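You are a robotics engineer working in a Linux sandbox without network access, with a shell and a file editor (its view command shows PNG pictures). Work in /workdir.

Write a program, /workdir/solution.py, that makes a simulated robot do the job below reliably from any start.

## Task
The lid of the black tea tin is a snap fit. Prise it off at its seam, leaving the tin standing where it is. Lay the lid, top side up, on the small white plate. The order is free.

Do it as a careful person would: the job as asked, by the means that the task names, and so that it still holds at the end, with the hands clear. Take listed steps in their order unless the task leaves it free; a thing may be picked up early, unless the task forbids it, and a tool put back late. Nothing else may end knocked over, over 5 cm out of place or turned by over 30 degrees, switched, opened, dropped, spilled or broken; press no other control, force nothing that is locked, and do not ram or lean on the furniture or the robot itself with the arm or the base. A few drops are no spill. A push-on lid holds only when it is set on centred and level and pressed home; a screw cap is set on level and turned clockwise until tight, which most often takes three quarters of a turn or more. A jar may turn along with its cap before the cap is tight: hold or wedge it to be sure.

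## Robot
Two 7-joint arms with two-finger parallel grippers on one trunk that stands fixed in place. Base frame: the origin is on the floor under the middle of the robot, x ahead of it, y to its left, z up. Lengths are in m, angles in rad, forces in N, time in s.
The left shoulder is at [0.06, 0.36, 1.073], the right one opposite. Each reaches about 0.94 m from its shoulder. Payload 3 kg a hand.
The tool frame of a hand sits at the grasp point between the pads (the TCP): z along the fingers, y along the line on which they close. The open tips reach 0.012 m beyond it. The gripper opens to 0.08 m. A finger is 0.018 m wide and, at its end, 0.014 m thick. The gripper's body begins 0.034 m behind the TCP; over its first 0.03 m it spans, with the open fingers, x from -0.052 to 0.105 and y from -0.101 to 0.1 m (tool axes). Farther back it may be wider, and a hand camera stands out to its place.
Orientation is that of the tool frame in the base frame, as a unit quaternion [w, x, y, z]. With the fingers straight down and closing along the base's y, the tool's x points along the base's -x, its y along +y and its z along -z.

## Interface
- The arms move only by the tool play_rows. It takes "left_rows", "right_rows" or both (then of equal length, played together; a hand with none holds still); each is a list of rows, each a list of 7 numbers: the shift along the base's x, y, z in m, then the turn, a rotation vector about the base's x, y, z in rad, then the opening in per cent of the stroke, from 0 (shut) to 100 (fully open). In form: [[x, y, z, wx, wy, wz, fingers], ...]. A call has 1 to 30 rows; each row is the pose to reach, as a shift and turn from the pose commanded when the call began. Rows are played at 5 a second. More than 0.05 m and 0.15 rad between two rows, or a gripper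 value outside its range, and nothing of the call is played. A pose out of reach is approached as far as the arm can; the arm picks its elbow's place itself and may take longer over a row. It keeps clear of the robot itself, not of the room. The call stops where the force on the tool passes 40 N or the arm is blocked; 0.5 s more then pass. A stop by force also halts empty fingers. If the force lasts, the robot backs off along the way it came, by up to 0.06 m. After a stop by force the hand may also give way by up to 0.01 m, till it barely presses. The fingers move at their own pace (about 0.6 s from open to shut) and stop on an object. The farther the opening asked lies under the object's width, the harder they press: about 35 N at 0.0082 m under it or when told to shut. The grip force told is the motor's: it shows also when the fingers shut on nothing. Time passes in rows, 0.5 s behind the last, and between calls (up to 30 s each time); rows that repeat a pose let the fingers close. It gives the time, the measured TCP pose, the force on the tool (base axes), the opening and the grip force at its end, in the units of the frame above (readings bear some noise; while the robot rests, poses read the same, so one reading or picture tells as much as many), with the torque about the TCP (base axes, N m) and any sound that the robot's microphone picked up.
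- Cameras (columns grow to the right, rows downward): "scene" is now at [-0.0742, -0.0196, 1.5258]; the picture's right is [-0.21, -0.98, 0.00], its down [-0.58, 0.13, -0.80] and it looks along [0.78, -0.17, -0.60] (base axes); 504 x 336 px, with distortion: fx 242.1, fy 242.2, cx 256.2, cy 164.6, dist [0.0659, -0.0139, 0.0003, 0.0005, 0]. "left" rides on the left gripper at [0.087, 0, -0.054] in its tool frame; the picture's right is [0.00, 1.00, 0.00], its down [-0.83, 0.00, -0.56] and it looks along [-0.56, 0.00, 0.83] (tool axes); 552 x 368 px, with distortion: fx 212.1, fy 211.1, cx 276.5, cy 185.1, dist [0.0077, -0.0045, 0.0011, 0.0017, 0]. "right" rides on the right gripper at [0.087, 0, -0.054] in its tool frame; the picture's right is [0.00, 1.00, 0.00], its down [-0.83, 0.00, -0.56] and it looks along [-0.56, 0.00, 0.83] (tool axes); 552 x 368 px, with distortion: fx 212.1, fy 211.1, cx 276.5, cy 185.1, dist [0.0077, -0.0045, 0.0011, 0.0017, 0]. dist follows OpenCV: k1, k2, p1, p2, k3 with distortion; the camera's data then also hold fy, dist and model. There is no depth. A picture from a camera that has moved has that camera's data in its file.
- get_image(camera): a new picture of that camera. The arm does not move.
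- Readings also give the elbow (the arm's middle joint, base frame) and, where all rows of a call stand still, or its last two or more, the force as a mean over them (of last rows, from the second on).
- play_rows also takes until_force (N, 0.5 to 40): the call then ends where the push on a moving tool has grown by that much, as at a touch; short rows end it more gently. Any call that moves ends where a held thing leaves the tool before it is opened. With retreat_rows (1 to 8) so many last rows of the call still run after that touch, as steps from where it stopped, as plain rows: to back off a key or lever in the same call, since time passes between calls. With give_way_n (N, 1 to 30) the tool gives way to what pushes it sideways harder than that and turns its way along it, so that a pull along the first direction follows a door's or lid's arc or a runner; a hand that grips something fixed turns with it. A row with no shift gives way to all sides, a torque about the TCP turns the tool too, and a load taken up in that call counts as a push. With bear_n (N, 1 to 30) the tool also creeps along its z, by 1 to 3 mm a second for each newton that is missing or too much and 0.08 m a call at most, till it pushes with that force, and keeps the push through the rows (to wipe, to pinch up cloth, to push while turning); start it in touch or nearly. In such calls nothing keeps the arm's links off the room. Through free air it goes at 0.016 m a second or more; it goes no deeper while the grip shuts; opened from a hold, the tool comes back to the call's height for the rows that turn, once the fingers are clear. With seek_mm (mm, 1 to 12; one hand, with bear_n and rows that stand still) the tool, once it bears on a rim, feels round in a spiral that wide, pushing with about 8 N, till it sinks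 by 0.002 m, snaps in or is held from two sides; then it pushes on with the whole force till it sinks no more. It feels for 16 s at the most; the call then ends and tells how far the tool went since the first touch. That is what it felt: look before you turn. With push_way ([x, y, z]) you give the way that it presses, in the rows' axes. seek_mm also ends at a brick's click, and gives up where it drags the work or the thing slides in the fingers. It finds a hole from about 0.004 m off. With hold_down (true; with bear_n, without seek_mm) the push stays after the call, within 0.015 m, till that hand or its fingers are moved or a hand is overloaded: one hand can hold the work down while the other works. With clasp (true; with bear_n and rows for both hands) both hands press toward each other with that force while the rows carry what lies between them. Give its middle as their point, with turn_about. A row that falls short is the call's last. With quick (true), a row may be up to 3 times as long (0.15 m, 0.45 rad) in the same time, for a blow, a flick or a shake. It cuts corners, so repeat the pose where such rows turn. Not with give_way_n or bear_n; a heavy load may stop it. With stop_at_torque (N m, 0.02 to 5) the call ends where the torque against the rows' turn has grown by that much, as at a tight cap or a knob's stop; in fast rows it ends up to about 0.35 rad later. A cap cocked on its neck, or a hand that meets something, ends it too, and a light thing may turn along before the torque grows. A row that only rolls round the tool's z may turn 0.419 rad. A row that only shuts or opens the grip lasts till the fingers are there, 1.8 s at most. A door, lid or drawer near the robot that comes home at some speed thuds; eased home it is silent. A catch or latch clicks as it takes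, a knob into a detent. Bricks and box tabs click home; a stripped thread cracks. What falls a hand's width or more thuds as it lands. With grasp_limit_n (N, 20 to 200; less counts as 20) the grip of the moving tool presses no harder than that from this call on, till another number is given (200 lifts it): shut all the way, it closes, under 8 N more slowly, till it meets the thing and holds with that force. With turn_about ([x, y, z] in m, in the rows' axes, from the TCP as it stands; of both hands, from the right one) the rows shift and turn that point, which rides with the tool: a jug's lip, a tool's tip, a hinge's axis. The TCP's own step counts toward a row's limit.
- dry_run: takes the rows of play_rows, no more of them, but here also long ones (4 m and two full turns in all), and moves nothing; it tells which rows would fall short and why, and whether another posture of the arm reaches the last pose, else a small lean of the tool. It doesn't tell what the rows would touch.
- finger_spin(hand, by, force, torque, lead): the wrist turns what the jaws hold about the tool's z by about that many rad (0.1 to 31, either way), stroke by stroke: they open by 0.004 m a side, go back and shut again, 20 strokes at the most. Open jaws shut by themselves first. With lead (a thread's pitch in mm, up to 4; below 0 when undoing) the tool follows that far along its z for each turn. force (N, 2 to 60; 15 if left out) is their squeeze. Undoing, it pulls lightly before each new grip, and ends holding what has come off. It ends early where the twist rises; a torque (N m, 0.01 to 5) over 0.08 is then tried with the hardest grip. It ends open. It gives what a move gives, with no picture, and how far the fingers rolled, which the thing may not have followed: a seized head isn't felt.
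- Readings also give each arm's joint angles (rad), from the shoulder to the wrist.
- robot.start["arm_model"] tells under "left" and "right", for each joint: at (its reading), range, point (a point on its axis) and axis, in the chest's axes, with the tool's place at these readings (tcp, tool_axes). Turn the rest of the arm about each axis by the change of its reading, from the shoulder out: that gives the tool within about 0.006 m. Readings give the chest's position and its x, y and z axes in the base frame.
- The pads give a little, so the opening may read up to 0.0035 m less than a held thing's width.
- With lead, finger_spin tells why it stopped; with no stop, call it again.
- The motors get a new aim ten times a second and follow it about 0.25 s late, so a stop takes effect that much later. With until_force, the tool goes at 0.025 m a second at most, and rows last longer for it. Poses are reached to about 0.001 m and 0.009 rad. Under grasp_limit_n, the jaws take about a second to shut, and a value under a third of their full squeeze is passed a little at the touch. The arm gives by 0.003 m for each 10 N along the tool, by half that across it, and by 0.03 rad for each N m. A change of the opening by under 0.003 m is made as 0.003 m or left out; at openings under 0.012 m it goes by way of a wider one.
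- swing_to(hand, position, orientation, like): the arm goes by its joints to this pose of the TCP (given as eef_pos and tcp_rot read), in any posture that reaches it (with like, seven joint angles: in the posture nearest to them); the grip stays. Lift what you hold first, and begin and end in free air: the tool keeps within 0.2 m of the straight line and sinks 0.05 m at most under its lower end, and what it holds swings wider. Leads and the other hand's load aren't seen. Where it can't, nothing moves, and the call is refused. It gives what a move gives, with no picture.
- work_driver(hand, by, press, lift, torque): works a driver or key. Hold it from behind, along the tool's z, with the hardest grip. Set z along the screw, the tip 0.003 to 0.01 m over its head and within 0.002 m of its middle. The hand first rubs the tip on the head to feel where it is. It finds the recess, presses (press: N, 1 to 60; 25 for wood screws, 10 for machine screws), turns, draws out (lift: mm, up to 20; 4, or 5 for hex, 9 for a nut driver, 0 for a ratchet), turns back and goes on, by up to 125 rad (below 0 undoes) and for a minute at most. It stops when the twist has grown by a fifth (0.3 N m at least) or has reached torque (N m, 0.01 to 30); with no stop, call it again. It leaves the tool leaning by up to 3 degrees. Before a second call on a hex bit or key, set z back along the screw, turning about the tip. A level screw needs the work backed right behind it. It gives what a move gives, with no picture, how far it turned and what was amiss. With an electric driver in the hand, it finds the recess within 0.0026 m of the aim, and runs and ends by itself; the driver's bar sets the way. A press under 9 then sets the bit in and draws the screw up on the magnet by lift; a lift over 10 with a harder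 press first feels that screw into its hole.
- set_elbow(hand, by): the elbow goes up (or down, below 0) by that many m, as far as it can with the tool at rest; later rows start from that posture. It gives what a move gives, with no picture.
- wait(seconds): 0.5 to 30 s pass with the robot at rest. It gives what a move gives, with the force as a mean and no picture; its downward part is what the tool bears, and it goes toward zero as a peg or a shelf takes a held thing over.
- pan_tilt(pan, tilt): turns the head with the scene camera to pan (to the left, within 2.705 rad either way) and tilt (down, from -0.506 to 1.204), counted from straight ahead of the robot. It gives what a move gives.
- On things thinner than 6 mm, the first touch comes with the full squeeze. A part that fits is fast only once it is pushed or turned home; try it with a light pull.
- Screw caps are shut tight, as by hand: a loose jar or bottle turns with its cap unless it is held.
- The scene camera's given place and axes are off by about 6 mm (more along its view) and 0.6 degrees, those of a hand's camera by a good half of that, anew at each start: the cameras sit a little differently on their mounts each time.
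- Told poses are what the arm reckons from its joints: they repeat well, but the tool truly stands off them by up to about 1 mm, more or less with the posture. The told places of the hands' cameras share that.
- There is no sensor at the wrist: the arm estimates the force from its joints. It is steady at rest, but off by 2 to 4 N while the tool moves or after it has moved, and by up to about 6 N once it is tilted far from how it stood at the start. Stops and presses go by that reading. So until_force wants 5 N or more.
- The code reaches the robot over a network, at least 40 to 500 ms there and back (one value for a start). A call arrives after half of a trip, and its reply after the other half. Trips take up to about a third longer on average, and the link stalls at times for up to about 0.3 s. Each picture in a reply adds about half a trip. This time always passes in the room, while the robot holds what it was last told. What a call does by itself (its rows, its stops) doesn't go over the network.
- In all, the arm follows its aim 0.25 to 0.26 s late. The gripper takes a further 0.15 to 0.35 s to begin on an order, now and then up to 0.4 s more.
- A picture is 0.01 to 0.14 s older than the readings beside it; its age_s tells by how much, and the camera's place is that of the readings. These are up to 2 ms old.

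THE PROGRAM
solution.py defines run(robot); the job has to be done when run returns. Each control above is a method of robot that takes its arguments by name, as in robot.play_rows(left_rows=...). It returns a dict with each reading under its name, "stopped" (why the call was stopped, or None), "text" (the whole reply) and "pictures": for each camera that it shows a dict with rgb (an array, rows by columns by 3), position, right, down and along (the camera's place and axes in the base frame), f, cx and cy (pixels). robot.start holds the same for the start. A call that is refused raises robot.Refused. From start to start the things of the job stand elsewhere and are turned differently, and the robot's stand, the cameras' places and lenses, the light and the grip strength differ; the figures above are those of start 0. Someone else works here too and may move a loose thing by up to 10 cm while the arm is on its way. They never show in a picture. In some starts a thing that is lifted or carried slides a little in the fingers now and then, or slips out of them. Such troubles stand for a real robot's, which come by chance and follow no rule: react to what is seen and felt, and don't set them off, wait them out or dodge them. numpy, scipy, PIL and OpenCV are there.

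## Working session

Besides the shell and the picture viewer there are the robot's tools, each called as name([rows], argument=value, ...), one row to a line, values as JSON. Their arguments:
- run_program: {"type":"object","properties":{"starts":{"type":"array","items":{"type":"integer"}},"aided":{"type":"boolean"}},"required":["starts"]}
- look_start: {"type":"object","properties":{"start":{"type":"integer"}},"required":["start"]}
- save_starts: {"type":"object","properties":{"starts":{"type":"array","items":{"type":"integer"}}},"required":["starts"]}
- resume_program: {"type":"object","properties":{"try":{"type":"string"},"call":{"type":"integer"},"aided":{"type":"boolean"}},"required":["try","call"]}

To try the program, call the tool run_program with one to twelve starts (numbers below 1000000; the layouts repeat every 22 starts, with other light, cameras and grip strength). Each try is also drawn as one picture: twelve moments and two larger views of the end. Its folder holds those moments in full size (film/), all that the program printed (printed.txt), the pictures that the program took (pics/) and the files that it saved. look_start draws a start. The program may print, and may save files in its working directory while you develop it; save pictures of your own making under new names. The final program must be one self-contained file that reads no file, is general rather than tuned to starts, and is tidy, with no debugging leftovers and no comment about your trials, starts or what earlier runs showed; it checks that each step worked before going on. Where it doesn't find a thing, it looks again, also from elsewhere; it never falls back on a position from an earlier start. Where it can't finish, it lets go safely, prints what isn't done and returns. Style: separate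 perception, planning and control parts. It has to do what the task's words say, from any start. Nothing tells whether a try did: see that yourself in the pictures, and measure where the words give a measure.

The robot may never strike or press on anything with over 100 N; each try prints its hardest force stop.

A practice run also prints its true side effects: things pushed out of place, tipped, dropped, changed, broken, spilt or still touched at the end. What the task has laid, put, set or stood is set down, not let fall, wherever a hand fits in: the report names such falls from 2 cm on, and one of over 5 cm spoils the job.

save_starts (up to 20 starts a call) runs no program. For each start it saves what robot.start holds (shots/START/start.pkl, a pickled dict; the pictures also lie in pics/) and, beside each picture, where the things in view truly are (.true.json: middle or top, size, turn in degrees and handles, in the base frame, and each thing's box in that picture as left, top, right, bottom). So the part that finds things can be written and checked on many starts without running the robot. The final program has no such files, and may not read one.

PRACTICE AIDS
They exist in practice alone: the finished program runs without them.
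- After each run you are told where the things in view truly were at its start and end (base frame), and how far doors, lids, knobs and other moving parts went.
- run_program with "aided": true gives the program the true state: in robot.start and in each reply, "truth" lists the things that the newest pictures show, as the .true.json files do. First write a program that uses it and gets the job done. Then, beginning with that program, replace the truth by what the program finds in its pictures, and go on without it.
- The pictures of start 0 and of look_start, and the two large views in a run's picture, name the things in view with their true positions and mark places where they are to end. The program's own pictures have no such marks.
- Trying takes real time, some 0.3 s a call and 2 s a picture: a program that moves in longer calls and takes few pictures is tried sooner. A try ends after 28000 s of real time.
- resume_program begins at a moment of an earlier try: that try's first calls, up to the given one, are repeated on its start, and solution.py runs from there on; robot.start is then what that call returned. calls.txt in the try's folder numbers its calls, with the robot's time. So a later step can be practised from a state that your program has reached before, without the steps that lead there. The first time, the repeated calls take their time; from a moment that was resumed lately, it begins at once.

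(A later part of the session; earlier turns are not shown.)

```bash
cd /workdir && cat dev/build.sh && wc -l dev/parts/* && cat dev/parts/a_head.py dev/parts/c_planning.py
```

```text
#!/bin/bash
# build.sh [verbosity]  (no argument: the clean program)
cd /workdir/dev/parts
cat a_head.py b_perception.py c_planning.py d_control.py > /workdir/dev/percep.py
cp /workdir/dev/percep.py /workdir/solution.py
if [ -n "$1" ]; then sed "s/^VERB=1/VERB=$1/; s/^RESUME=None/RESUME=${2:-None}/; s/^UPSET=0/UPSET=${3:-0}/" z_debug.py >> /workdir/solution.py; fi
python3 -m py_compile /workdir/solution.py
   87 dev/parts/a_head.py
  312 dev/parts/b_perception.py
  506 dev/parts/c_planning.py
  544 dev/parts/d_control.py
  111 dev/parts/z_debug.py
   27 dev/parts/z_drops.py
   20 dev/parts/z_edge.py
 1607 total
"""Prise the snap lid off the tea tin and lay it, top side up, on the plate.

One hand grips the tin just under the lid's rim and pitches: its pads hold the
tin down while the fingers' edges lever the rim up. The loose lid is wider than
the jaws open, so it is taken by its slightly narrower top and set down by
touch. Where no one hand reaches both tin and plate, the lid changes hands on
the counter. A lid that slips out of the fingers, or that they fail to get, is
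sought again, felt to tell how it lies, turned over if need be, and taken anew.

Lengths are in m, angles in rad, all in the base frame.
"""
import re
from collections import namedtuple
from contextlib import contextmanager
from functools import partial
from itertools import chain, islice, product

import cv2
import numpy as np
from scipy.ndimage import gaussian_filter, map_coordinates, maximum_filter1d
from scipy.optimize import least_squares
from scipy.spatial.transform import Rotation

# The workplace and the things.
COUNTER, COUNTER_FRONT = 0.89, 0.58
WORK_MIDDLE, WORK_HALF = np.array([0.84, -0.09, 0.0]), (0.28, 0.5)
NEAR = (0.07, 0.07)             # how far round a rough place a thing is sought
SEAM = COUNTER + 0.098          # underside of the rim of the shut lid
LID_HEIGHT = 0.0184
LID_STEP = 0.003                # height of the lid's narrower top
LID_GRIP = 0.0768               # opening of the jaws on that top
WALL_GRIP = 0.003               # and on one of the lid's walls
LID_HALF, LID_CORNER = 0.0378, 0.014
LID_WALL = 0.0393               # from its middle to the middle of a wall
BEAD = 0.001                    # a loose lid rests this much higher on the tin
COCKED_RISE, COCKED_SLOPE = 0.0057, 0.23    # with one wall caught on the tin's brim
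TIN_TOP, TIN_GRIP = SEAM + LID_HEIGHT + BEAD, 0.0733
PLATE_RADIUS, PLATE_RIM = 0.099, COUNTER + 0.019
PLATE_FLAT, PLATE_WELL = 0.064, COUNTER + 0.006     # radius and height of its flat middle
LEANS_IN = 0.085                # a lid seen within this radius on the plate leans inward

# The gripper, in its tool frame.
TIP, FINGER_HALF = 0.0122, 0.00875
PAD_CORNER = np.array([FINGER_HALF, 0.0094, -0.004])    # y from the pad's face
PALM_EDGE = np.array([(-0.045, y, -0.034) for y in (-0.08, -0.04, 0, 0.04, 0.08)])

UP = np.array([0.0, 0.0, 1.0])
SIDES = {"left": 1, "right": -1}

Pose = namedtuple("Pose", "position rotation")
# A thing as found. slope: the horizontal vector along which its top rises, per length.
Found = namedtuple("Found", "centre yaw slope", defaults=(np.zeros(3),))


class Trouble(Exception):
    """A step cannot be finished."""


def unit(vector):
    return np.asarray(vector, float) / np.linalg.norm(vector)


def flat(point):
    return np.array([point[0], point[1], 0.0])


def bearing(vector):
    return np.arctan2(vector[1], vector[0])


def direction(heading):
    return np.array([np.cos(heading), np.sin(heading), 0.0])


def wrap(angle, period=2 * np.pi):
    return (angle + period / 2) % period - period / 2


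def turn(vector):
    return Rotation.from_rotvec(vector).as_matrix()


def tool_pose(reply, side):
    w, x, y, z = reply[side + "_tcp_rot"]
    return Pose(np.array(reply[side + "_eef_pos"], float),
                Rotation.from_quat([x, y, z, w]).as_matrix())


# ------------------------------------------------------------------ planning

STAGE_HEIGHT = COUNTER + 0.31   # the arms swing at this height only
CARRY_TOPS = np.linspace(PLATE_RIM + 0.015, TIN_TOP + 0.008, 7) + LID_HEIGHT
FLIP_HEIGHTS = (COUNTER + 0.09, TIN_TOP + 0.07)
FLIP_OFFS = (0.6, -0.6)
FLIP_BEND = 0.45                # least bend of the wrist while it turns the lid over
PITCHES = np.radians([80, 70, 63, 55, 46, 38])

# How a hand holds the lid. inset: how far short of its middle. wall: 0 for the hold
# across its top, 1 or -1 for a pinch of the left or right wall of an upturned lid.
Hold = namedtuple("Hold", "pitch inset wall roll", defaults=(0, 0.0))
Approach = namedtuple("Approach", "side heading posture")
Flip = namedtuple("Flip", "hold height sense spot heading")
FlipPath = namedtuple("FlipPath", "swerve stand lean clear")

# What a plan must offer, from the best down to the least: the arm's ease, the
# hold's inset, and how far short of the plate's middle the lid may lie.
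Demand = namedtuple("Demand", "ease inset shortfall")
DEMANDS = [Demand(0.6, 0.006, 0), Demand(0.4, 0.010, 0.005), Demand(0.3, 0.014, 0.012),
           Demand(0.2, 0.016, 0.02), Demand(0.1, 0.016, 0.028), Demand(0.05, 0.016, 0.036)]

# The hand as balls: middle in the tool frame and radius. Wrist, palm, camera.
HAND_BALLS = np.array([(0, 0, -z, 0.046) for z in (0.12, 0.16, 0.2, 0.25)]
                      + [(0, y, -0.065, 0.034) for y in (-0.07, -0.035, 0, 0.035, 0.07)]
                      + [(0.087, 0, -0.06, 0.03)])


def hand_balls(tool):
    return tool.position[..., None, :] + HAND_BALLS[:, :3] @ tool.rotation.swapaxes(-1, -2)


def distance_to_tin(points, tin):
    beside = np.linalg.norm((points - tin)[..., :2], axis=-1) - 0.053
    return np.hypot(beside.clip(0), (points[..., 2] - TIN_TOP).clip(0))


class ArmModel:
    """Kinematics of one arm, for many postures at once."""

    def __init__(self, start, side):
        model = start["arm_model"][side]
        axes, chest = np.array(start["chest axes"]).T, np.array(start["chest position"])
        self.side = side
        self.zero = np.array(model["at"])
        self.low, self.high = np.array(model["range"]).T
        self.points = np.array(model["point"]) @ axes.T + chest
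        self.axes = np.array([unit(a) for a in model["axis"]]) @ axes.T
        self.tool = Pose(axes @ model["tcp"] + chest, axes @ np.array(model["tool_axes"]).T)
        self.shoulder = self.points[0]
        self.seeds = np.random.default_rng(0).uniform(
            [-1.2, -0.3, -1.0, 1.0, -2.6, 0.0, -3.3], [1.2, 1.0, 1.0, 2.6, 2.6, 1.6, 1.7], (40, 7))

    def forward(self, postures):
        """Tool poses, and a point on and the direction of each joint's axis."""
        rotation, shift = np.tile(np.eye(3), (len(postures), 1, 1)), np.zeros((len(postures), 3))
        points, axes = [], []
        for point, axis, angles in zip(self.points, self.axes, (postures - self.zero).T):
            points.append(rotation @ point + shift)
            axes.append(rotation @ axis)
            rotation = rotation @ turn(np.outer(angles, axis))
            shift = points[-1] - rotation @ point
        tool = Pose(rotation @ self.tool.position + shift, rotation @ self.tool.rotation)
        return tool, np.stack(points, 1), np.stack(axes, 1)

    def linearise(self, postures, pose):
        tool, points, axes = self.forward(postures)
        twist = Rotation.from_matrix(pose.rotation @ tool.rotation.transpose(0, 2, 1)).as_rotvec()
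        jacobian = np.concatenate([np.cross(axes, tool.position[:, None] - points), 0.2 * axes], 2)
        return np.c_[pose.position - tool.position, 0.2 * twist], jacobian.transpose(0, 2, 1)

    def solve(self, pose, postures, rounds):
        """Postures for a pose, found near the given ones and kept off the joint limits."""
        for left in range(rounds, 0, -1):
            error, jacobian = self.linearise(postures, pose)
            push = 0.3 * (postures.clip(self.low + 0.5, self.high - 0.5) - postures) * (left > 4)
            damping = (1e-4 + 0.05 * (error ** 2).sum(1))[:, None, None] * np.eye(6)
            transposed = jacobian.transpose(0, 2, 1)
            rest = error[..., None] - jacobian @ push[..., None]
            step = push + (transposed @ np.linalg.solve(jacobian @ transposed + damping, rest))[..., 0]
            step /= np.maximum(1, np.abs(step).max(1, keepdims=True) / 0.5)
            postures = (postures + step).clip(self.low, self.high)
        return postures

    def clearance(self, postures, gaps):
        """Least gap between forearm, wrist or palm and the room, given the gaps of points."""
        tool, points, axes = self.forward(postures)
        wrist = points[:, 4]
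        forearm = axes[:, 4] * np.sign(((points[:, 3] - wrist) * axes[:, 4]).sum(1, keepdims=True))
        arm = [wrist + t * forearm for t in (0.08, 0.16, 0.24, 0.32)]
        arm += [wrist + t * axes[:, 5] for t in (-0.07, -0.035, 0, 0.035, 0.07)]
        centres = np.concatenate([np.stack(arm, 1), hand_balls(tool)], 1)
        return (gaps(centres) - np.r_[[0.055] * 4, [0.05] * 5, HAND_BALLS[:, 3]]).min(1)

    def stretch_left(self, pose):
        """How much farther the arm could stretch at a pose, at best."""
        to_shoulder = self.shoulder - (pose.position - 0.207 * pose.rotation[:, 2])
        along = to_shoulder @ pose.rotation[:, 2]
        return 0.7195 - np.hypot(along, np.sqrt(to_shoulder @ to_shoulder - along ** 2) - 0.088)

    def swivel(self, postures):
        """How far the elbow is swung aside from straight up."""
        _, points, _ = self.forward(postures)
        normal = np.cross(points[:, 3] - self.shoulder, points[:, 4] - self.shoulder)
        upright = np.cross(UP, points[:, 4] - self.shoulder)
        cosine = (normal * upright).sum(1) / np.linalg.norm(normal, axis=1) / np.linalg.norm(upright, axis=1)
        return np.arccos(cosine.clip(-1, 1))

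    def follow(self, path, gaps, posture=None, least_bend=-np.inf):
        """The ease with which the arm follows a path (1: at ease, under 0: not at all) and the
        posture to begin it in. Wide turns want a bent wrist, or else the elbow swings out."""
        stretch = min(self.stretch_left(pose) for pose in path) / 0.025
        if stretch < 0:
            return -1.0, None
        postures = self.seeds if posture is None else np.array([posture])
        first = postures = self.solve(path[0], postures, 40 if posture is None else 4)
        ease = np.full(len(postures), min(stretch, 1.0))
        for pose in path:
            postures = self.solve(pose, postures, 14)
            error, _ = self.linearise(postures, pose)
            limits = np.minimum(postures - self.low, self.high - postures).min(1)
            ease = np.minimum.reduce([ease, limits / 0.4, self.clearance(postures, gaps) / 0.02,
                                      (0.9 - self.swivel(postures)) / 0.5, (postures[:, 5] - least_bend) / 0.3])
            ease[np.linalg.norm(error, axis=1) > 0.001] = -1
            if ease.max() < 0:
                return -1.0, None
        best = np.argmax(ease - 0.4 * self.swivel(first) * (ease > 0) + (ease > 0))
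        return ease[best], first[best]


def tool_rotation(heading, pitch):
    """Fingers along the heading and pitched down, jaws level, camera on top."""
    ahead = direction(heading)
    z = ahead * np.cos(pitch) - UP * np.sin(pitch)
    x = ahead * np.sin(pitch) + UP * np.cos(pitch)
    return np.column_stack([x, np.cross(z, x), z])


def shifted(pose, shift):
    return Pose(pose.position + shift, pose.rotation)


def rolled(pose, angle):
    return Pose(pose.position, pose.rotation @ turn(angle * UP))


def at_height(pose, height):
    return Pose(flat(pose.position) + height * UP, pose.rotation)


def between(start, end, share):
    twist = Rotation.from_matrix(end.rotation @ start.rotation.T).as_rotvec()
    return Pose(start.position + share * (end.position - start.position), turn(share * twist) @ start.rotation)


def separation(start, end):
    """How far apart two poses are, a turn of 3 rad counting as 1 m."""
    twist = Rotation.from_matrix(end.rotation @ start.rotation.T).magnitude()
    return max(np.linalg.norm(end.position - start.position), twist / 3)


def drawn_back(pose, distance):
    return shifted(pose, -distance * unit(flat(pose.rotation[:, 2])))


def staged(pose):
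    """The pose drawn back and up to where the arm may swing."""
    return at_height(drawn_back(pose, 0.09), STAGE_HEIGHT)


def park_pose(side):
    return Pose(np.array([0.36, 0.52 * SIDES[side], STAGE_HEIGHT + 0.02]), np.diag([-1.0, 1.0, -1.0]))


def viewing_pose(arm, point):
    """The parked hand brought to where its camera sees a point ahead of the fingers."""
    way = flat(point - arm.shoulder) - [0.17, 0, 0]
    way *= min(1, 0.66 / np.linalg.norm(way))
    parked = park_pose(arm.side)
    return Pose(flat(arm.shoulder) + way + parked.position[2] * UP, parked.rotation)


def face_headings(arm, lid):
    """Headings square to a thing's faces, the one most in line with the arm first."""
    radial = bearing(lid.centre - arm.shoulder)
    off = wrap(lid.yaw - radial, np.pi / 2)
    return radial + off, radial + off - np.copysign(np.pi / 2, off)


def prise_path(lid):
    """Stage, look-out, in front of the tin, round the tin, and just under the rim,
    for a lid that is turned to the hand's heading."""
    ahead = direction(lid.yaw)
    grip = Pose(flat(lid.centre) - 0.024 * ahead + (SEAM - FINGER_HALF - 0.001) * UP, tool_rotation(lid.yaw, 0))
    return [staged(grip), shifted(grip, 0.07 * UP - 0.06 * ahead),
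            shifted(grip, -0.004 * UP - 0.05 * ahead), shifted(grip, -0.004 * UP), grip]


def levered(grip, angle):
    """The gripping pose pitched about the middle of the pads."""
    pads = grip.rotation @ [0, 0, 0.004]
    pitch = turn(-angle * grip.rotation[:, 1])
    return Pose(grip.position + pads - pitch @ pads, pitch @ grip.rotation)


def tips_pose(point, heading, pitch):
    """The pose with the fingertips' lowest edge at a point."""
    rotation = tool_rotation(heading, pitch)
    return Pose(point - rotation @ [-FINGER_HALF, 0, TIP], rotation)


def hold_pose(lid, hold):
    """The fingertips on the shoulders, or astride a wall, of a lid that is turned to their heading."""
    offset = hold.wall * LID_WALL * direction(lid.yaw + np.pi / 2) - hold.inset * direction(lid.yaw)
    depth = (LID_HEIGHT - LID_STEP - 0.002 if hold.wall else LID_STEP) - offset @ lid.slope
    return rolled(tips_pose(lid.centre + offset - depth * UP, lid.yaw, hold.pitch), hold.roll)


def pick_path(lid, hold):
    """Stage, look-out, just over the lid, and on it."""
    on = hold_pose(lid, hold)
    return [staged(on), shifted(on, 0.05 * UP), shifted(on, 0.010 * UP), on]


def carry_path(start, end, hold, tin):
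    """The hand's way with the lid between two of its places, ending low over the
    second. It keeps as low as the plate's rim and the tin allow."""
    count = int(np.linalg.norm(flat(end.centre - start.centre)) / 0.03) + 2
    lids = [Found(flat(start.centre + share * (end.centre - start.centre)),
< truncated lines 334-358 >
...foot + turn(angle * axis) @ (stand.position - foot) - 0.001 * UP, turn(-0.3 * angle * axis) @ level)
            for angle in (0.2, 0.4, 0.65)]
    clear = Pose(drawn_back(lean[-1], 0.1).position - 0.012 * UP, turn(-0.7 * axis) @ level)
    lifted, over = at_height(pinch, flip.height), at_height(stand, flip.height)
    swerve = [rolled(lifted, flip.sense * angle) for angle in np.linspace(0, np.pi, 6)]
    swerve += [between(swerve[-1], over, share) for share in np.linspace(0, 1, 7)[1:]]
    return FlipPath(swerve, stand, lean, clear)


def on_plate_slope(lid, plate, slack):
    """Whether a lid may rest on the plate's slope or rim, and not flat in its well or on the counter."""
    radii = np.linalg.norm((lid_outline(lid)[0] - plate)[:, :2], axis=1)
    return lid.centre[2] < SEAM and radii.max() > PLATE_FLAT + slack and radii.min() < PLATE_RADIUS + 0.008 - slack


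def stays_off(start, end, thing, gap):
    """Whether the straight way between two places keeps a gap to a thing, or at least gets no nearer to it."""
    ranges = np.linalg.norm((np.linspace(flat(start), flat(end), 20) - flat(thing)), axis=1)
    return ranges.min() > min(gap, ranges[0] - 0.002)


def nudge_points(start, end, plate):
    """The way of shut fingertips that push a lid from one place to another. Inward
    they keep just clear of the plate; outward they meet the lid's raised edge."""
    way = unit(flat(end - start))
    if np.linalg.norm(flat(end - plate)) > PLATE_RADIUS:
        return np.linspace(flat(start) - 0.068 * way, flat(end) - 0.05 * way, 10) + (PLATE_RIM + 0.01) * UP
    points = np.linspace(flat(start) - 0.08 * way, flat(end) - 0.057 * way, 10)
    radii = np.linalg.norm(points - flat(plate), axis=1)
    return points + np.outer(np.interp(radii, (0.057, 0.078), (PLATE_WELL + 0.008, PLATE_RIM + 0.004)), UP)


class Planner:
    """Chooses the hand and its way for each step, from where tin and plate stand."""

    def __init__(self, arms):
        self.arms, self.tin, self.plate = arms, None, None
        self.bad_spots, self.cutlery = [], []

    def prise(self, lid):
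        options = []
        for arm in self.arms:
            for heading in face_headings(arm, lid):
                path = prise_path(Found(lid.centre, heading))
                ease, posture = arm.follow(path + [levered(path[-1], a) for a in (0.25, 0.5)], self.gaps_at_tin)
                aside = abs(heading - bearing(lid.centre - arm.shoulder))
                options.append((min(ease, 0.8) - 0.02 * aside, Approach(arm.side, heading, posture)))
        ease, approach = max(options, key=lambda option: option[0])
        if ease < 0.05:
            raise Trouble("no hand reaches the tin's seam")
        return approach

    def gaps_at_tin(self, points):
        """How far points are from the counter and the flat things on it."""
        beside = np.linalg.norm((points - self.plate)[..., :2], axis=-1) - PLATE_RADIUS
        over = points[..., 2] - (PLATE_RIM + 0.002)
        return np.minimum(points[..., 2] - (COUNTER + 0.008), np.maximum(beside, over))

    def gaps(self, points):
        return np.minimum(self.gaps_at_tin(points), distance_to_tin(points, self.tin))

    def reach(self, spot):
        return min(np.linalg.norm(flat(spot - arm.shoulder)) for arm in self.arms)

    def in_bounds(self, spot):
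        """Whether a lid there is in reach, and off the tin and the counter's edges.
        To the left, only as far as tin and plate stand is there surely counter."""
        return (self.reach(spot) < 0.88 and np.linalg.norm(flat(spot - self.tin)) > 0.11
                and spot[0] > COUNTER_FRONT + 0.055
                and WORK_MIDDLE[1] - WORK_HALF[1] + 0.05 < spot[1] < max(self.tin[1], self.plate[1]) + 0.05)

    def cluttered(self, spot):
        return any(np.linalg.norm(flat(spot - point)) < 0.07 for point in self.cutlery)

    def free_spots(self, places, from_tin):
        """Those places on the counter that leave the lid room."""
        keep_off = [(self.tin, from_tin), (self.plate, PLATE_RADIUS + 0.065)] + [(bad, 0.05) for bad in self.bad_spots]
        return [spot for spot in (flat(place) + COUNTER * UP for place in places)
                if self.in_bounds(spot) and all(np.linalg.norm(flat(spot - thing)) > gap for thing, gap in keep_off)]

    def relay_spots(self):
        """Free places between the arms, the handiest first."""
        spots = self.free_spots(product((0.72, 0.76, 0.80), np.arange(-0.15, 0.16, 0.03)), 0.15)
        return sorted(spots, key=lambda spot: np.hypot(spot[0], abs(spot[1]) + 0.3) + self.cluttered(spot))[:4]

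    def awkwardness(self, spot, near):
        """Low for a bare place well off the tin and the counter's edge, in easy reach and near another."""
        return (max(0, 0.2 - np.linalg.norm(flat(spot - self.tin))) + 2 * max(0, self.reach(spot) - 0.79)
                + 0.5 * max(0, 0.76 - spot[0]) + 0.25 * np.linalg.norm(flat(spot - near)) + self.cluttered(spot))

    def open_spots(self, near):
        """Free places for a fallen lid, the best first."""
        spots = self.free_spots(product((0.70, 0.74, 0.78, 0.82), np.arange(-0.46, 0.2, 0.04)), 0.12)
        return sorted(spots, key=lambda spot: self.awkwardness(spot, near))

    def spots_around(self, near):
        """Free places a short way from a lid that is hemmed in, the best first."""
        places = [near + distance * direction(angle)
                  for distance in (0.06, 0.11, 0.17) for angle in np.arange(0, 2 * np.pi, np.pi / 12)]
        return sorted(self.free_spots(places, 0.11), key=lambda spot: self.awkwardness(spot, near))

    def drop(self, arm, lid, route, posture, hold, spot, demand):
        """How the lid will lie on a spot when the arm, at the end of a route, takes it there. Or None."""
        radial = bearing(spot - arm.shoulder)
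        if spot[2] > COUNTER:
            spot = spot - demand.shortfall * direction(radial)
        for off in (0, 0.3, -0.3, 0.6, -0.6, 0.9, -0.9):
            drop = Found(spot + LID_HEIGHT * UP, radial + off)
            down = hold_pose(drop, hold)
            way = carry_path(lid or drop, drop, hold, self.tin)
            if arm.follow(route + way[:-1:2] + [way[-1], down, staged(down)], self.gaps, posture)[0] >= demand.ease:
                return drop
        return None

    def new_drop(self, arm, lid, posture, hold):
        """Where the lid goes from where it is held: on the plate or else on the counter."""
        for spot in [flat(self.plate) + PLATE_WELL * UP] + self.relay_spots():
            for demand in DEMANDS[1:]:
                drop = self.drop(arm, lid, [], posture, hold, spot, demand)
                if drop:
                    return drop
        raise Trouble("there is no place in reach to lay the lid")

    def hand_fits(self, lid, hold):
        """Whether the hand can take a hold. On a cocked lid, both fingertips must stand
        equally high. On the counter, they and the palm must stay off the plate's rim."""
        tool, across = hold_pose(lid, hold), direction(lid.yaw + np.pi / 2)
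        if lid.centre[2] > PLATE_RIM + LID_STEP:
            return abs(lid.slope @ across) < COCKED_SLOPE / 2
        tips = [lid.centre + side * 0.047 * across for side in (-1, 1)]
        return (all(np.linalg.norm(flat(tip - self.plate)) > PLATE_RADIUS + 0.018 for tip in tips)
                and self.gaps_at_tin(tool.position + PALM_EDGE @ tool.rotation.T).min() > 0.001)

    def leg(self, arm, lid, spot, demand, holds):
        """One hand's way with the lid to a spot: approach, hold and drop, or None."""
        faces = [lid._replace(yaw=heading) for heading in face_headings(arm, lid)]
        for hold, face in product(holds, faces):
            if self.hand_fits(face, hold):
                route = pick_path(face, hold)
                ease, posture = arm.follow(route, self.gaps)
                drop = ease >= demand.ease and self.drop(arm, face, route, posture, hold, spot, demand)
                if drop:
                    return Approach(arm.side, face.yaw, posture), hold, drop
        return None

    def carry(self, lid):
        """The next leg of the lid's way: straight to the plate or, where that is too
        far, to a place from which the rest can be done. Or None."""
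        well = flat(self.plate) + PLATE_WELL * UP
        for demand in DEMANDS:
            holds = [Hold(pitch, demand.inset) for pitch in PITCHES]
            finishers = []
            for arm in sorted(self.arms, key=lambda arm: np.linalg.norm(well - arm.shoulder)):
                fit = [hold for hold in holds if self.drop(arm, None, [], None, hold, well, demand)]
                leg = self.leg(arm, lid, well, demand, fit)
                if leg:
                    return leg
                finishers.append((arm, fit))
            if not any(fit for _, fit in finishers):
                continue
            for spot in self.relay_spots():
                for first in self.arms:
                    leg = self.leg(first, lid, spot, demand, holds)
                    if leg and any(self.leg(arm, leg[2], well, demand, fit) for arm, fit in finishers):
                        return leg
        return None

    def stroke(self, points, pitches=PITCHES):
        """Approach and path that take the shut fingertips through points: stage,
        over the first of them, and along. Or None."""
        options = []
        for pitch in pitches:
            for arm in self.arms:
                for heading in bearing(points[0] - arm.shoulder) + np.array([0, 0.5, -0.5, 1.0, -1.0, 1.4, -1.4]):
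                    poses = [tips_pose(point, heading, pitch) for point in points]
                    path = [staged(poses[0]), shifted(poses[0], 0.05 * UP), *poses]
                    ease, posture = arm.follow(path + [staged(poses[-1])], self.gaps)
                    options.append((ease, Approach(arm.side, heading, posture), path))
            ease, approach, path = max(options, key=lambda option: option[0])
            if ease > 0.5:
                break
        return (approach, path) if ease > 0.05 else None

    def nudge(self, lid, dragged):
        """Approach and path for pushing a lid off the plate's slope. Or None. A lid that
        leans inward is pushed inward, at first a short way, and any other outward. Pushed
        the wrong way it takes the plate along, so no push goes the way the plate was dragged."""
        outward = flat(lid.centre - self.plate)
        radius = np.linalg.norm(outward)
        inward = [(self.plate if radius < PLATE_FLAT else lid.centre - 0.04 * unit(outward), PITCHES)]
        beside = (self.plate + 0.16 * direction(bearing(outward) + off)
                  for off in sorted(np.linspace(-1, 1, 9), key=abs))
        off_plate = [(end, PITCHES[:-1]) for end in beside
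                     if self.in_bounds(end) and stays_off(lid.centre, end, self.tin, 0.1)]
        pushes = inward + off_plate if radius < LEANS_IN else off_plate + inward * int(radius < PLATE_RADIUS)
        strokes = (self.stroke(nudge_points(lid.centre, end, self.plate), pitches)
                   for end, pitches in pushes if unit(flat(end - lid.centre)) @ dragged < 0.01)
        return next(filter(None, strokes), None)

    def can_slide(self, start, end):
        """Whether a lid on the straight way between two places runs into neither tin nor plate."""
        return (np.linalg.norm(flat(start - self.plate)) > PLATE_RADIUS and stays_off(start, end, self.tin, 0.105)
                and stays_off(start, end, self.plate, PLATE_RADIUS + 0.055))

    def slide(self, lid, side_up, choosy):
        """Approach and path for drawing a fallen lid out into the open, with the fingertips on it a
        little ahead of its middle. Or None. If choosy, only over bare counter to where it can be taken."""
        clear = partial(self.can_slide, lid.centre)
        spots = chain(islice(filter(clear, self.open_spots(lid.centre)), 8),
                      islice(filter(clear, self.spots_around(lid.centre)), 8))
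        take, height = (self.flip, LID_STEP) if side_up == "inside" else (self.carry, LID_HEIGHT)
        if choosy:
            spots = (spot for spot in spots if all(stays_off(lid.centre, spot, point, 0.055) for point in self.cutlery)
                     and take(Found(spot + LID_HEIGHT * UP, lid.yaw)))
        ways = (np.linspace(flat(lid.centre) + COUNTER * UP, spot, 6) + 0.012 * unit(flat(spot - lid.centre))
                + height * UP for spot in spots)
        return next(filter(None, map(self.stroke, ways)), None)

    def fetch(self, lid):
        """The leg that takes an upturned lid, by a wall, to an open spot where it can be turned over. Or None."""
        holds = [Hold(pitch, 0.006, wall) for pitch, wall in product(PITCHES, (1, -1))]
        legs = (self.leg(arm, lid, spot, DEMANDS[3], holds)
                for spot, arm in product(self.open_spots(lid.centre)[:12], self.arms))
        return next((leg for leg in legs if leg and self.flip(leg[2])), None)

    def flip(self, lid):
        """Approach and plan for turning an upturned lid over onto an open spot. Or None.
        The pinch is made with the camera underneath, so that it is on top after the roll."""
        grips = [(arm, Found(lid.centre, heading), Hold(np.radians(70), 0.011, wall, np.pi))
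                 for arm in self.arms for heading in face_headings(arm, lid) for wall in (1, -1)]
        grips = [(arm, face, hold) for arm, face, hold in grips
                 if self.hand_fits(face, hold) and arm.follow([hold_pose(face, hold)], self.gaps)[0] > 0.2]
        for spot, height, (arm, face, hold) in product(self.open_spots(lid.centre)[:10], FLIP_HEIGHTS, grips):
            for off, sense in product(FLIP_OFFS, (1, -1)):
                flip = Flip(hold, height, sense, spot, bearing(spot - arm.shoulder) + off)
                pinch, path = hold_pose(face, hold), flip_path(face, flip)
                poses = [staged(pinch), pinch, *path.swerve, path.stand, path.lean[-1], path.clear, staged(path.clear)]
                if self.lid_passes(lid, pinch, path) and all(self.hand_gap(pose) > 0.004 for pose in poses):
                    ease, posture = arm.follow(poses, self.gaps, least_bend=FLIP_BEND)
                    if ease > 0.2:
                        return Approach(arm.side, face.yaw, posture), flip
        return None

    def hand_gap(self, pose):
        return (self.gaps(hand_balls(pose)) - HAND_BALLS[:, 3]).min()

    def lid_passes(self, lid, pinch, path):
        """Whether the pinched lid stays off the tin as it is turned, and off the plate as it is stood up."""
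        middle = pinch.rotation.T @ (lid.centre - pinch.position)
        middles = np.array([pose.position + pose.rotation @ middle for pose in [*path.swerve[1:], path.stand]])
        return (distance_to_tin(middles, self.tin).min() > 0.055
                and np.linalg.norm(flat(middles[-1] - self.plate)) > PLATE_RADIUS + 0.05)
```

```bash
cd /workdir && sed -n 235,285p dev/parts/c_planning.py; cat dev/t33.py | head -60
```

```text
    path = [hold_pose(lid._replace(centre=lid.centre + (top + droop) * UP), hold)
            for lid, top in zip(lids, maximum_filter1d(tops, 3))]
    return path + [at_height(path[-1], hold_pose(Found(CARRY_TOPS[0] * UP, 0), hold).position[2])]


def passes_tin(lid, hold, tin):
    """Whether a lid held lower than the tin's top, and the hand on it, are clear of the tin."""
    gaps = distance_to_tin(hand_balls(hold_pose(lid, hold)), tin) - HAND_BALLS[:, 3]
    return distance_to_tin(lid.centre, tin) > 0.07 and gaps.min() > 0.02


def flip_path(lid, flip):
    """The hand pinches a wall of the upturned lid, lifts it, rolls half a turn and
    stands it on its far edge. It leans the lid back, which pivots between the pads,
    and lets it down along the inner finger, so that it comes to lie on the spot."""
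    pinch = hold_pose(lid, flip.hold)
    far_edge = pinch.rotation.T @ (lid.centre + LID_WALL * direction(lid.yaw) - pinch.position)
    level = tool_rotation(flip.heading, np.radians(13))
    foot, axis = flip.spot + 0.055 * direction(flip.heading), level[:, 1]
    stand = Pose(foot - level @ far_edge, level)
    lean = [Pose(foot + turn(angle * axis) @ (stand.position - foot) - 0.001 * UP, turn(-0.3 * angle * axis) @ level)
            for angle in (0.2, 0.4, 0.65)]
    clear = Pose(drawn_back(lean[-1], 0.1).position - 0.012 * UP, turn(-0.7 * axis) @ level)
    lifted, over = at_height(pinch, flip.height), at_height(stand, flip.height)
    swerve = [rolled(lifted, flip.sense * angle) for angle in np.linspace(0, np.pi, 6)]
    swerve += [between(swerve[-1], over, share) for share in np.linspace(0, 1, 7)[1:]]
    return FlipPath(swerve, stand, lean, clear)


def on_plate_slope(lid, plate, slack):
    """Whether a lid may rest on the plate's slope or rim, and not flat in its well or on the counter."""
    radii = np.linalg.norm((lid_outline(lid)[0] - plate)[:, :2], axis=1)
    return lid.centre[2] < SEAM and radii.max() > PLATE_FLAT + slack and radii.min() < PLATE_RADIUS + 0.008 - slack


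def stays_off(start, end, thing, gap):
    """Whether the straight way between two places keeps a gap to a thing, or at least gets no nearer to it."""
    ranges = np.linalg.norm((np.linspace(flat(start), flat(end), 20) - flat(thing)), axis=1)
    return ranges.min() > min(gap, ranges[0] - 0.002)


def nudge_points(start, end, plate):
    """The way of shut fingertips that push a lid from one place to another. Inward
    they keep just clear of the plate; outward they meet the lid's raised edge."""
    way = unit(flat(end - start))
    if np.linalg.norm(flat(end - plate)) > PLATE_RADIUS:
        return np.linspace(flat(start) - 0.068 * way, flat(end) - 0.05 * way, 10) + (PLATE_RIM + 0.01) * UP
    points = np.linspace(flat(start) - 0.08 * way, flat(end) - 0.057 * way, 10)
    radii = np.linalg.norm(points - flat(plate), axis=1)
    return points + np.outer(np.interp(radii, (0.057, 0.078), (PLATE_WELL + 0.008, PLATE_RIM + 0.004)), UP)

import sys; sys.path.insert(0,'/workdir/dev')
import percep as P
from mc import *
def f(k):
    rng=np.random.default_rng(k); s=k%22; st,tin,plate=layout(s)
    pl=Planner([ArmModel(st,x) for x in SIDES]); pl.tin,pl.plate=tin,plate
    for _ in range(300):
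        c=tin+rng.uniform(.13,.24)*direction(bearing(plate-tin)+rng.normal(0,.3))
        if np.linalg.norm(flat(c-plate))>.148 and .64<c[0]<.86: break
    else: c=pl.open_spots(plate)[0]
    lid=Found(flat(c)+(COUNTER+LID_HEIGHT)*UP,rng.uniform(0,1.57)); out=[]
    for H,O in(((.98,1.0774),(.6,-.6)),((.98,),(.6,-.6,1.1,-1.1,1.6,-1.6))):
        P.FLIP_HEIGHTS,P.FLIP_OFFS=H,O; t0=time.time(); r=pl.flip(lid)
        if not r: out.append('--'); continue
        ap,fl=r; arm=next(a for a in pl.arms if a.side==ap.side)
        out.append('%s d%.2f h%.2f o%.1f'%(ap.side[0],np.linalg.norm(flat(fl.spot-c)),fl.height,wrap(fl.heading-bearing(fl.spot-arm.shoulder))))
    return '%d %s %s / %s'%(s,np.round(c[:2],2),*out)
if __name__=='__main__':
  with Pool(2) as p: print('\n'.join(p.map(f,range(22),1)))
```

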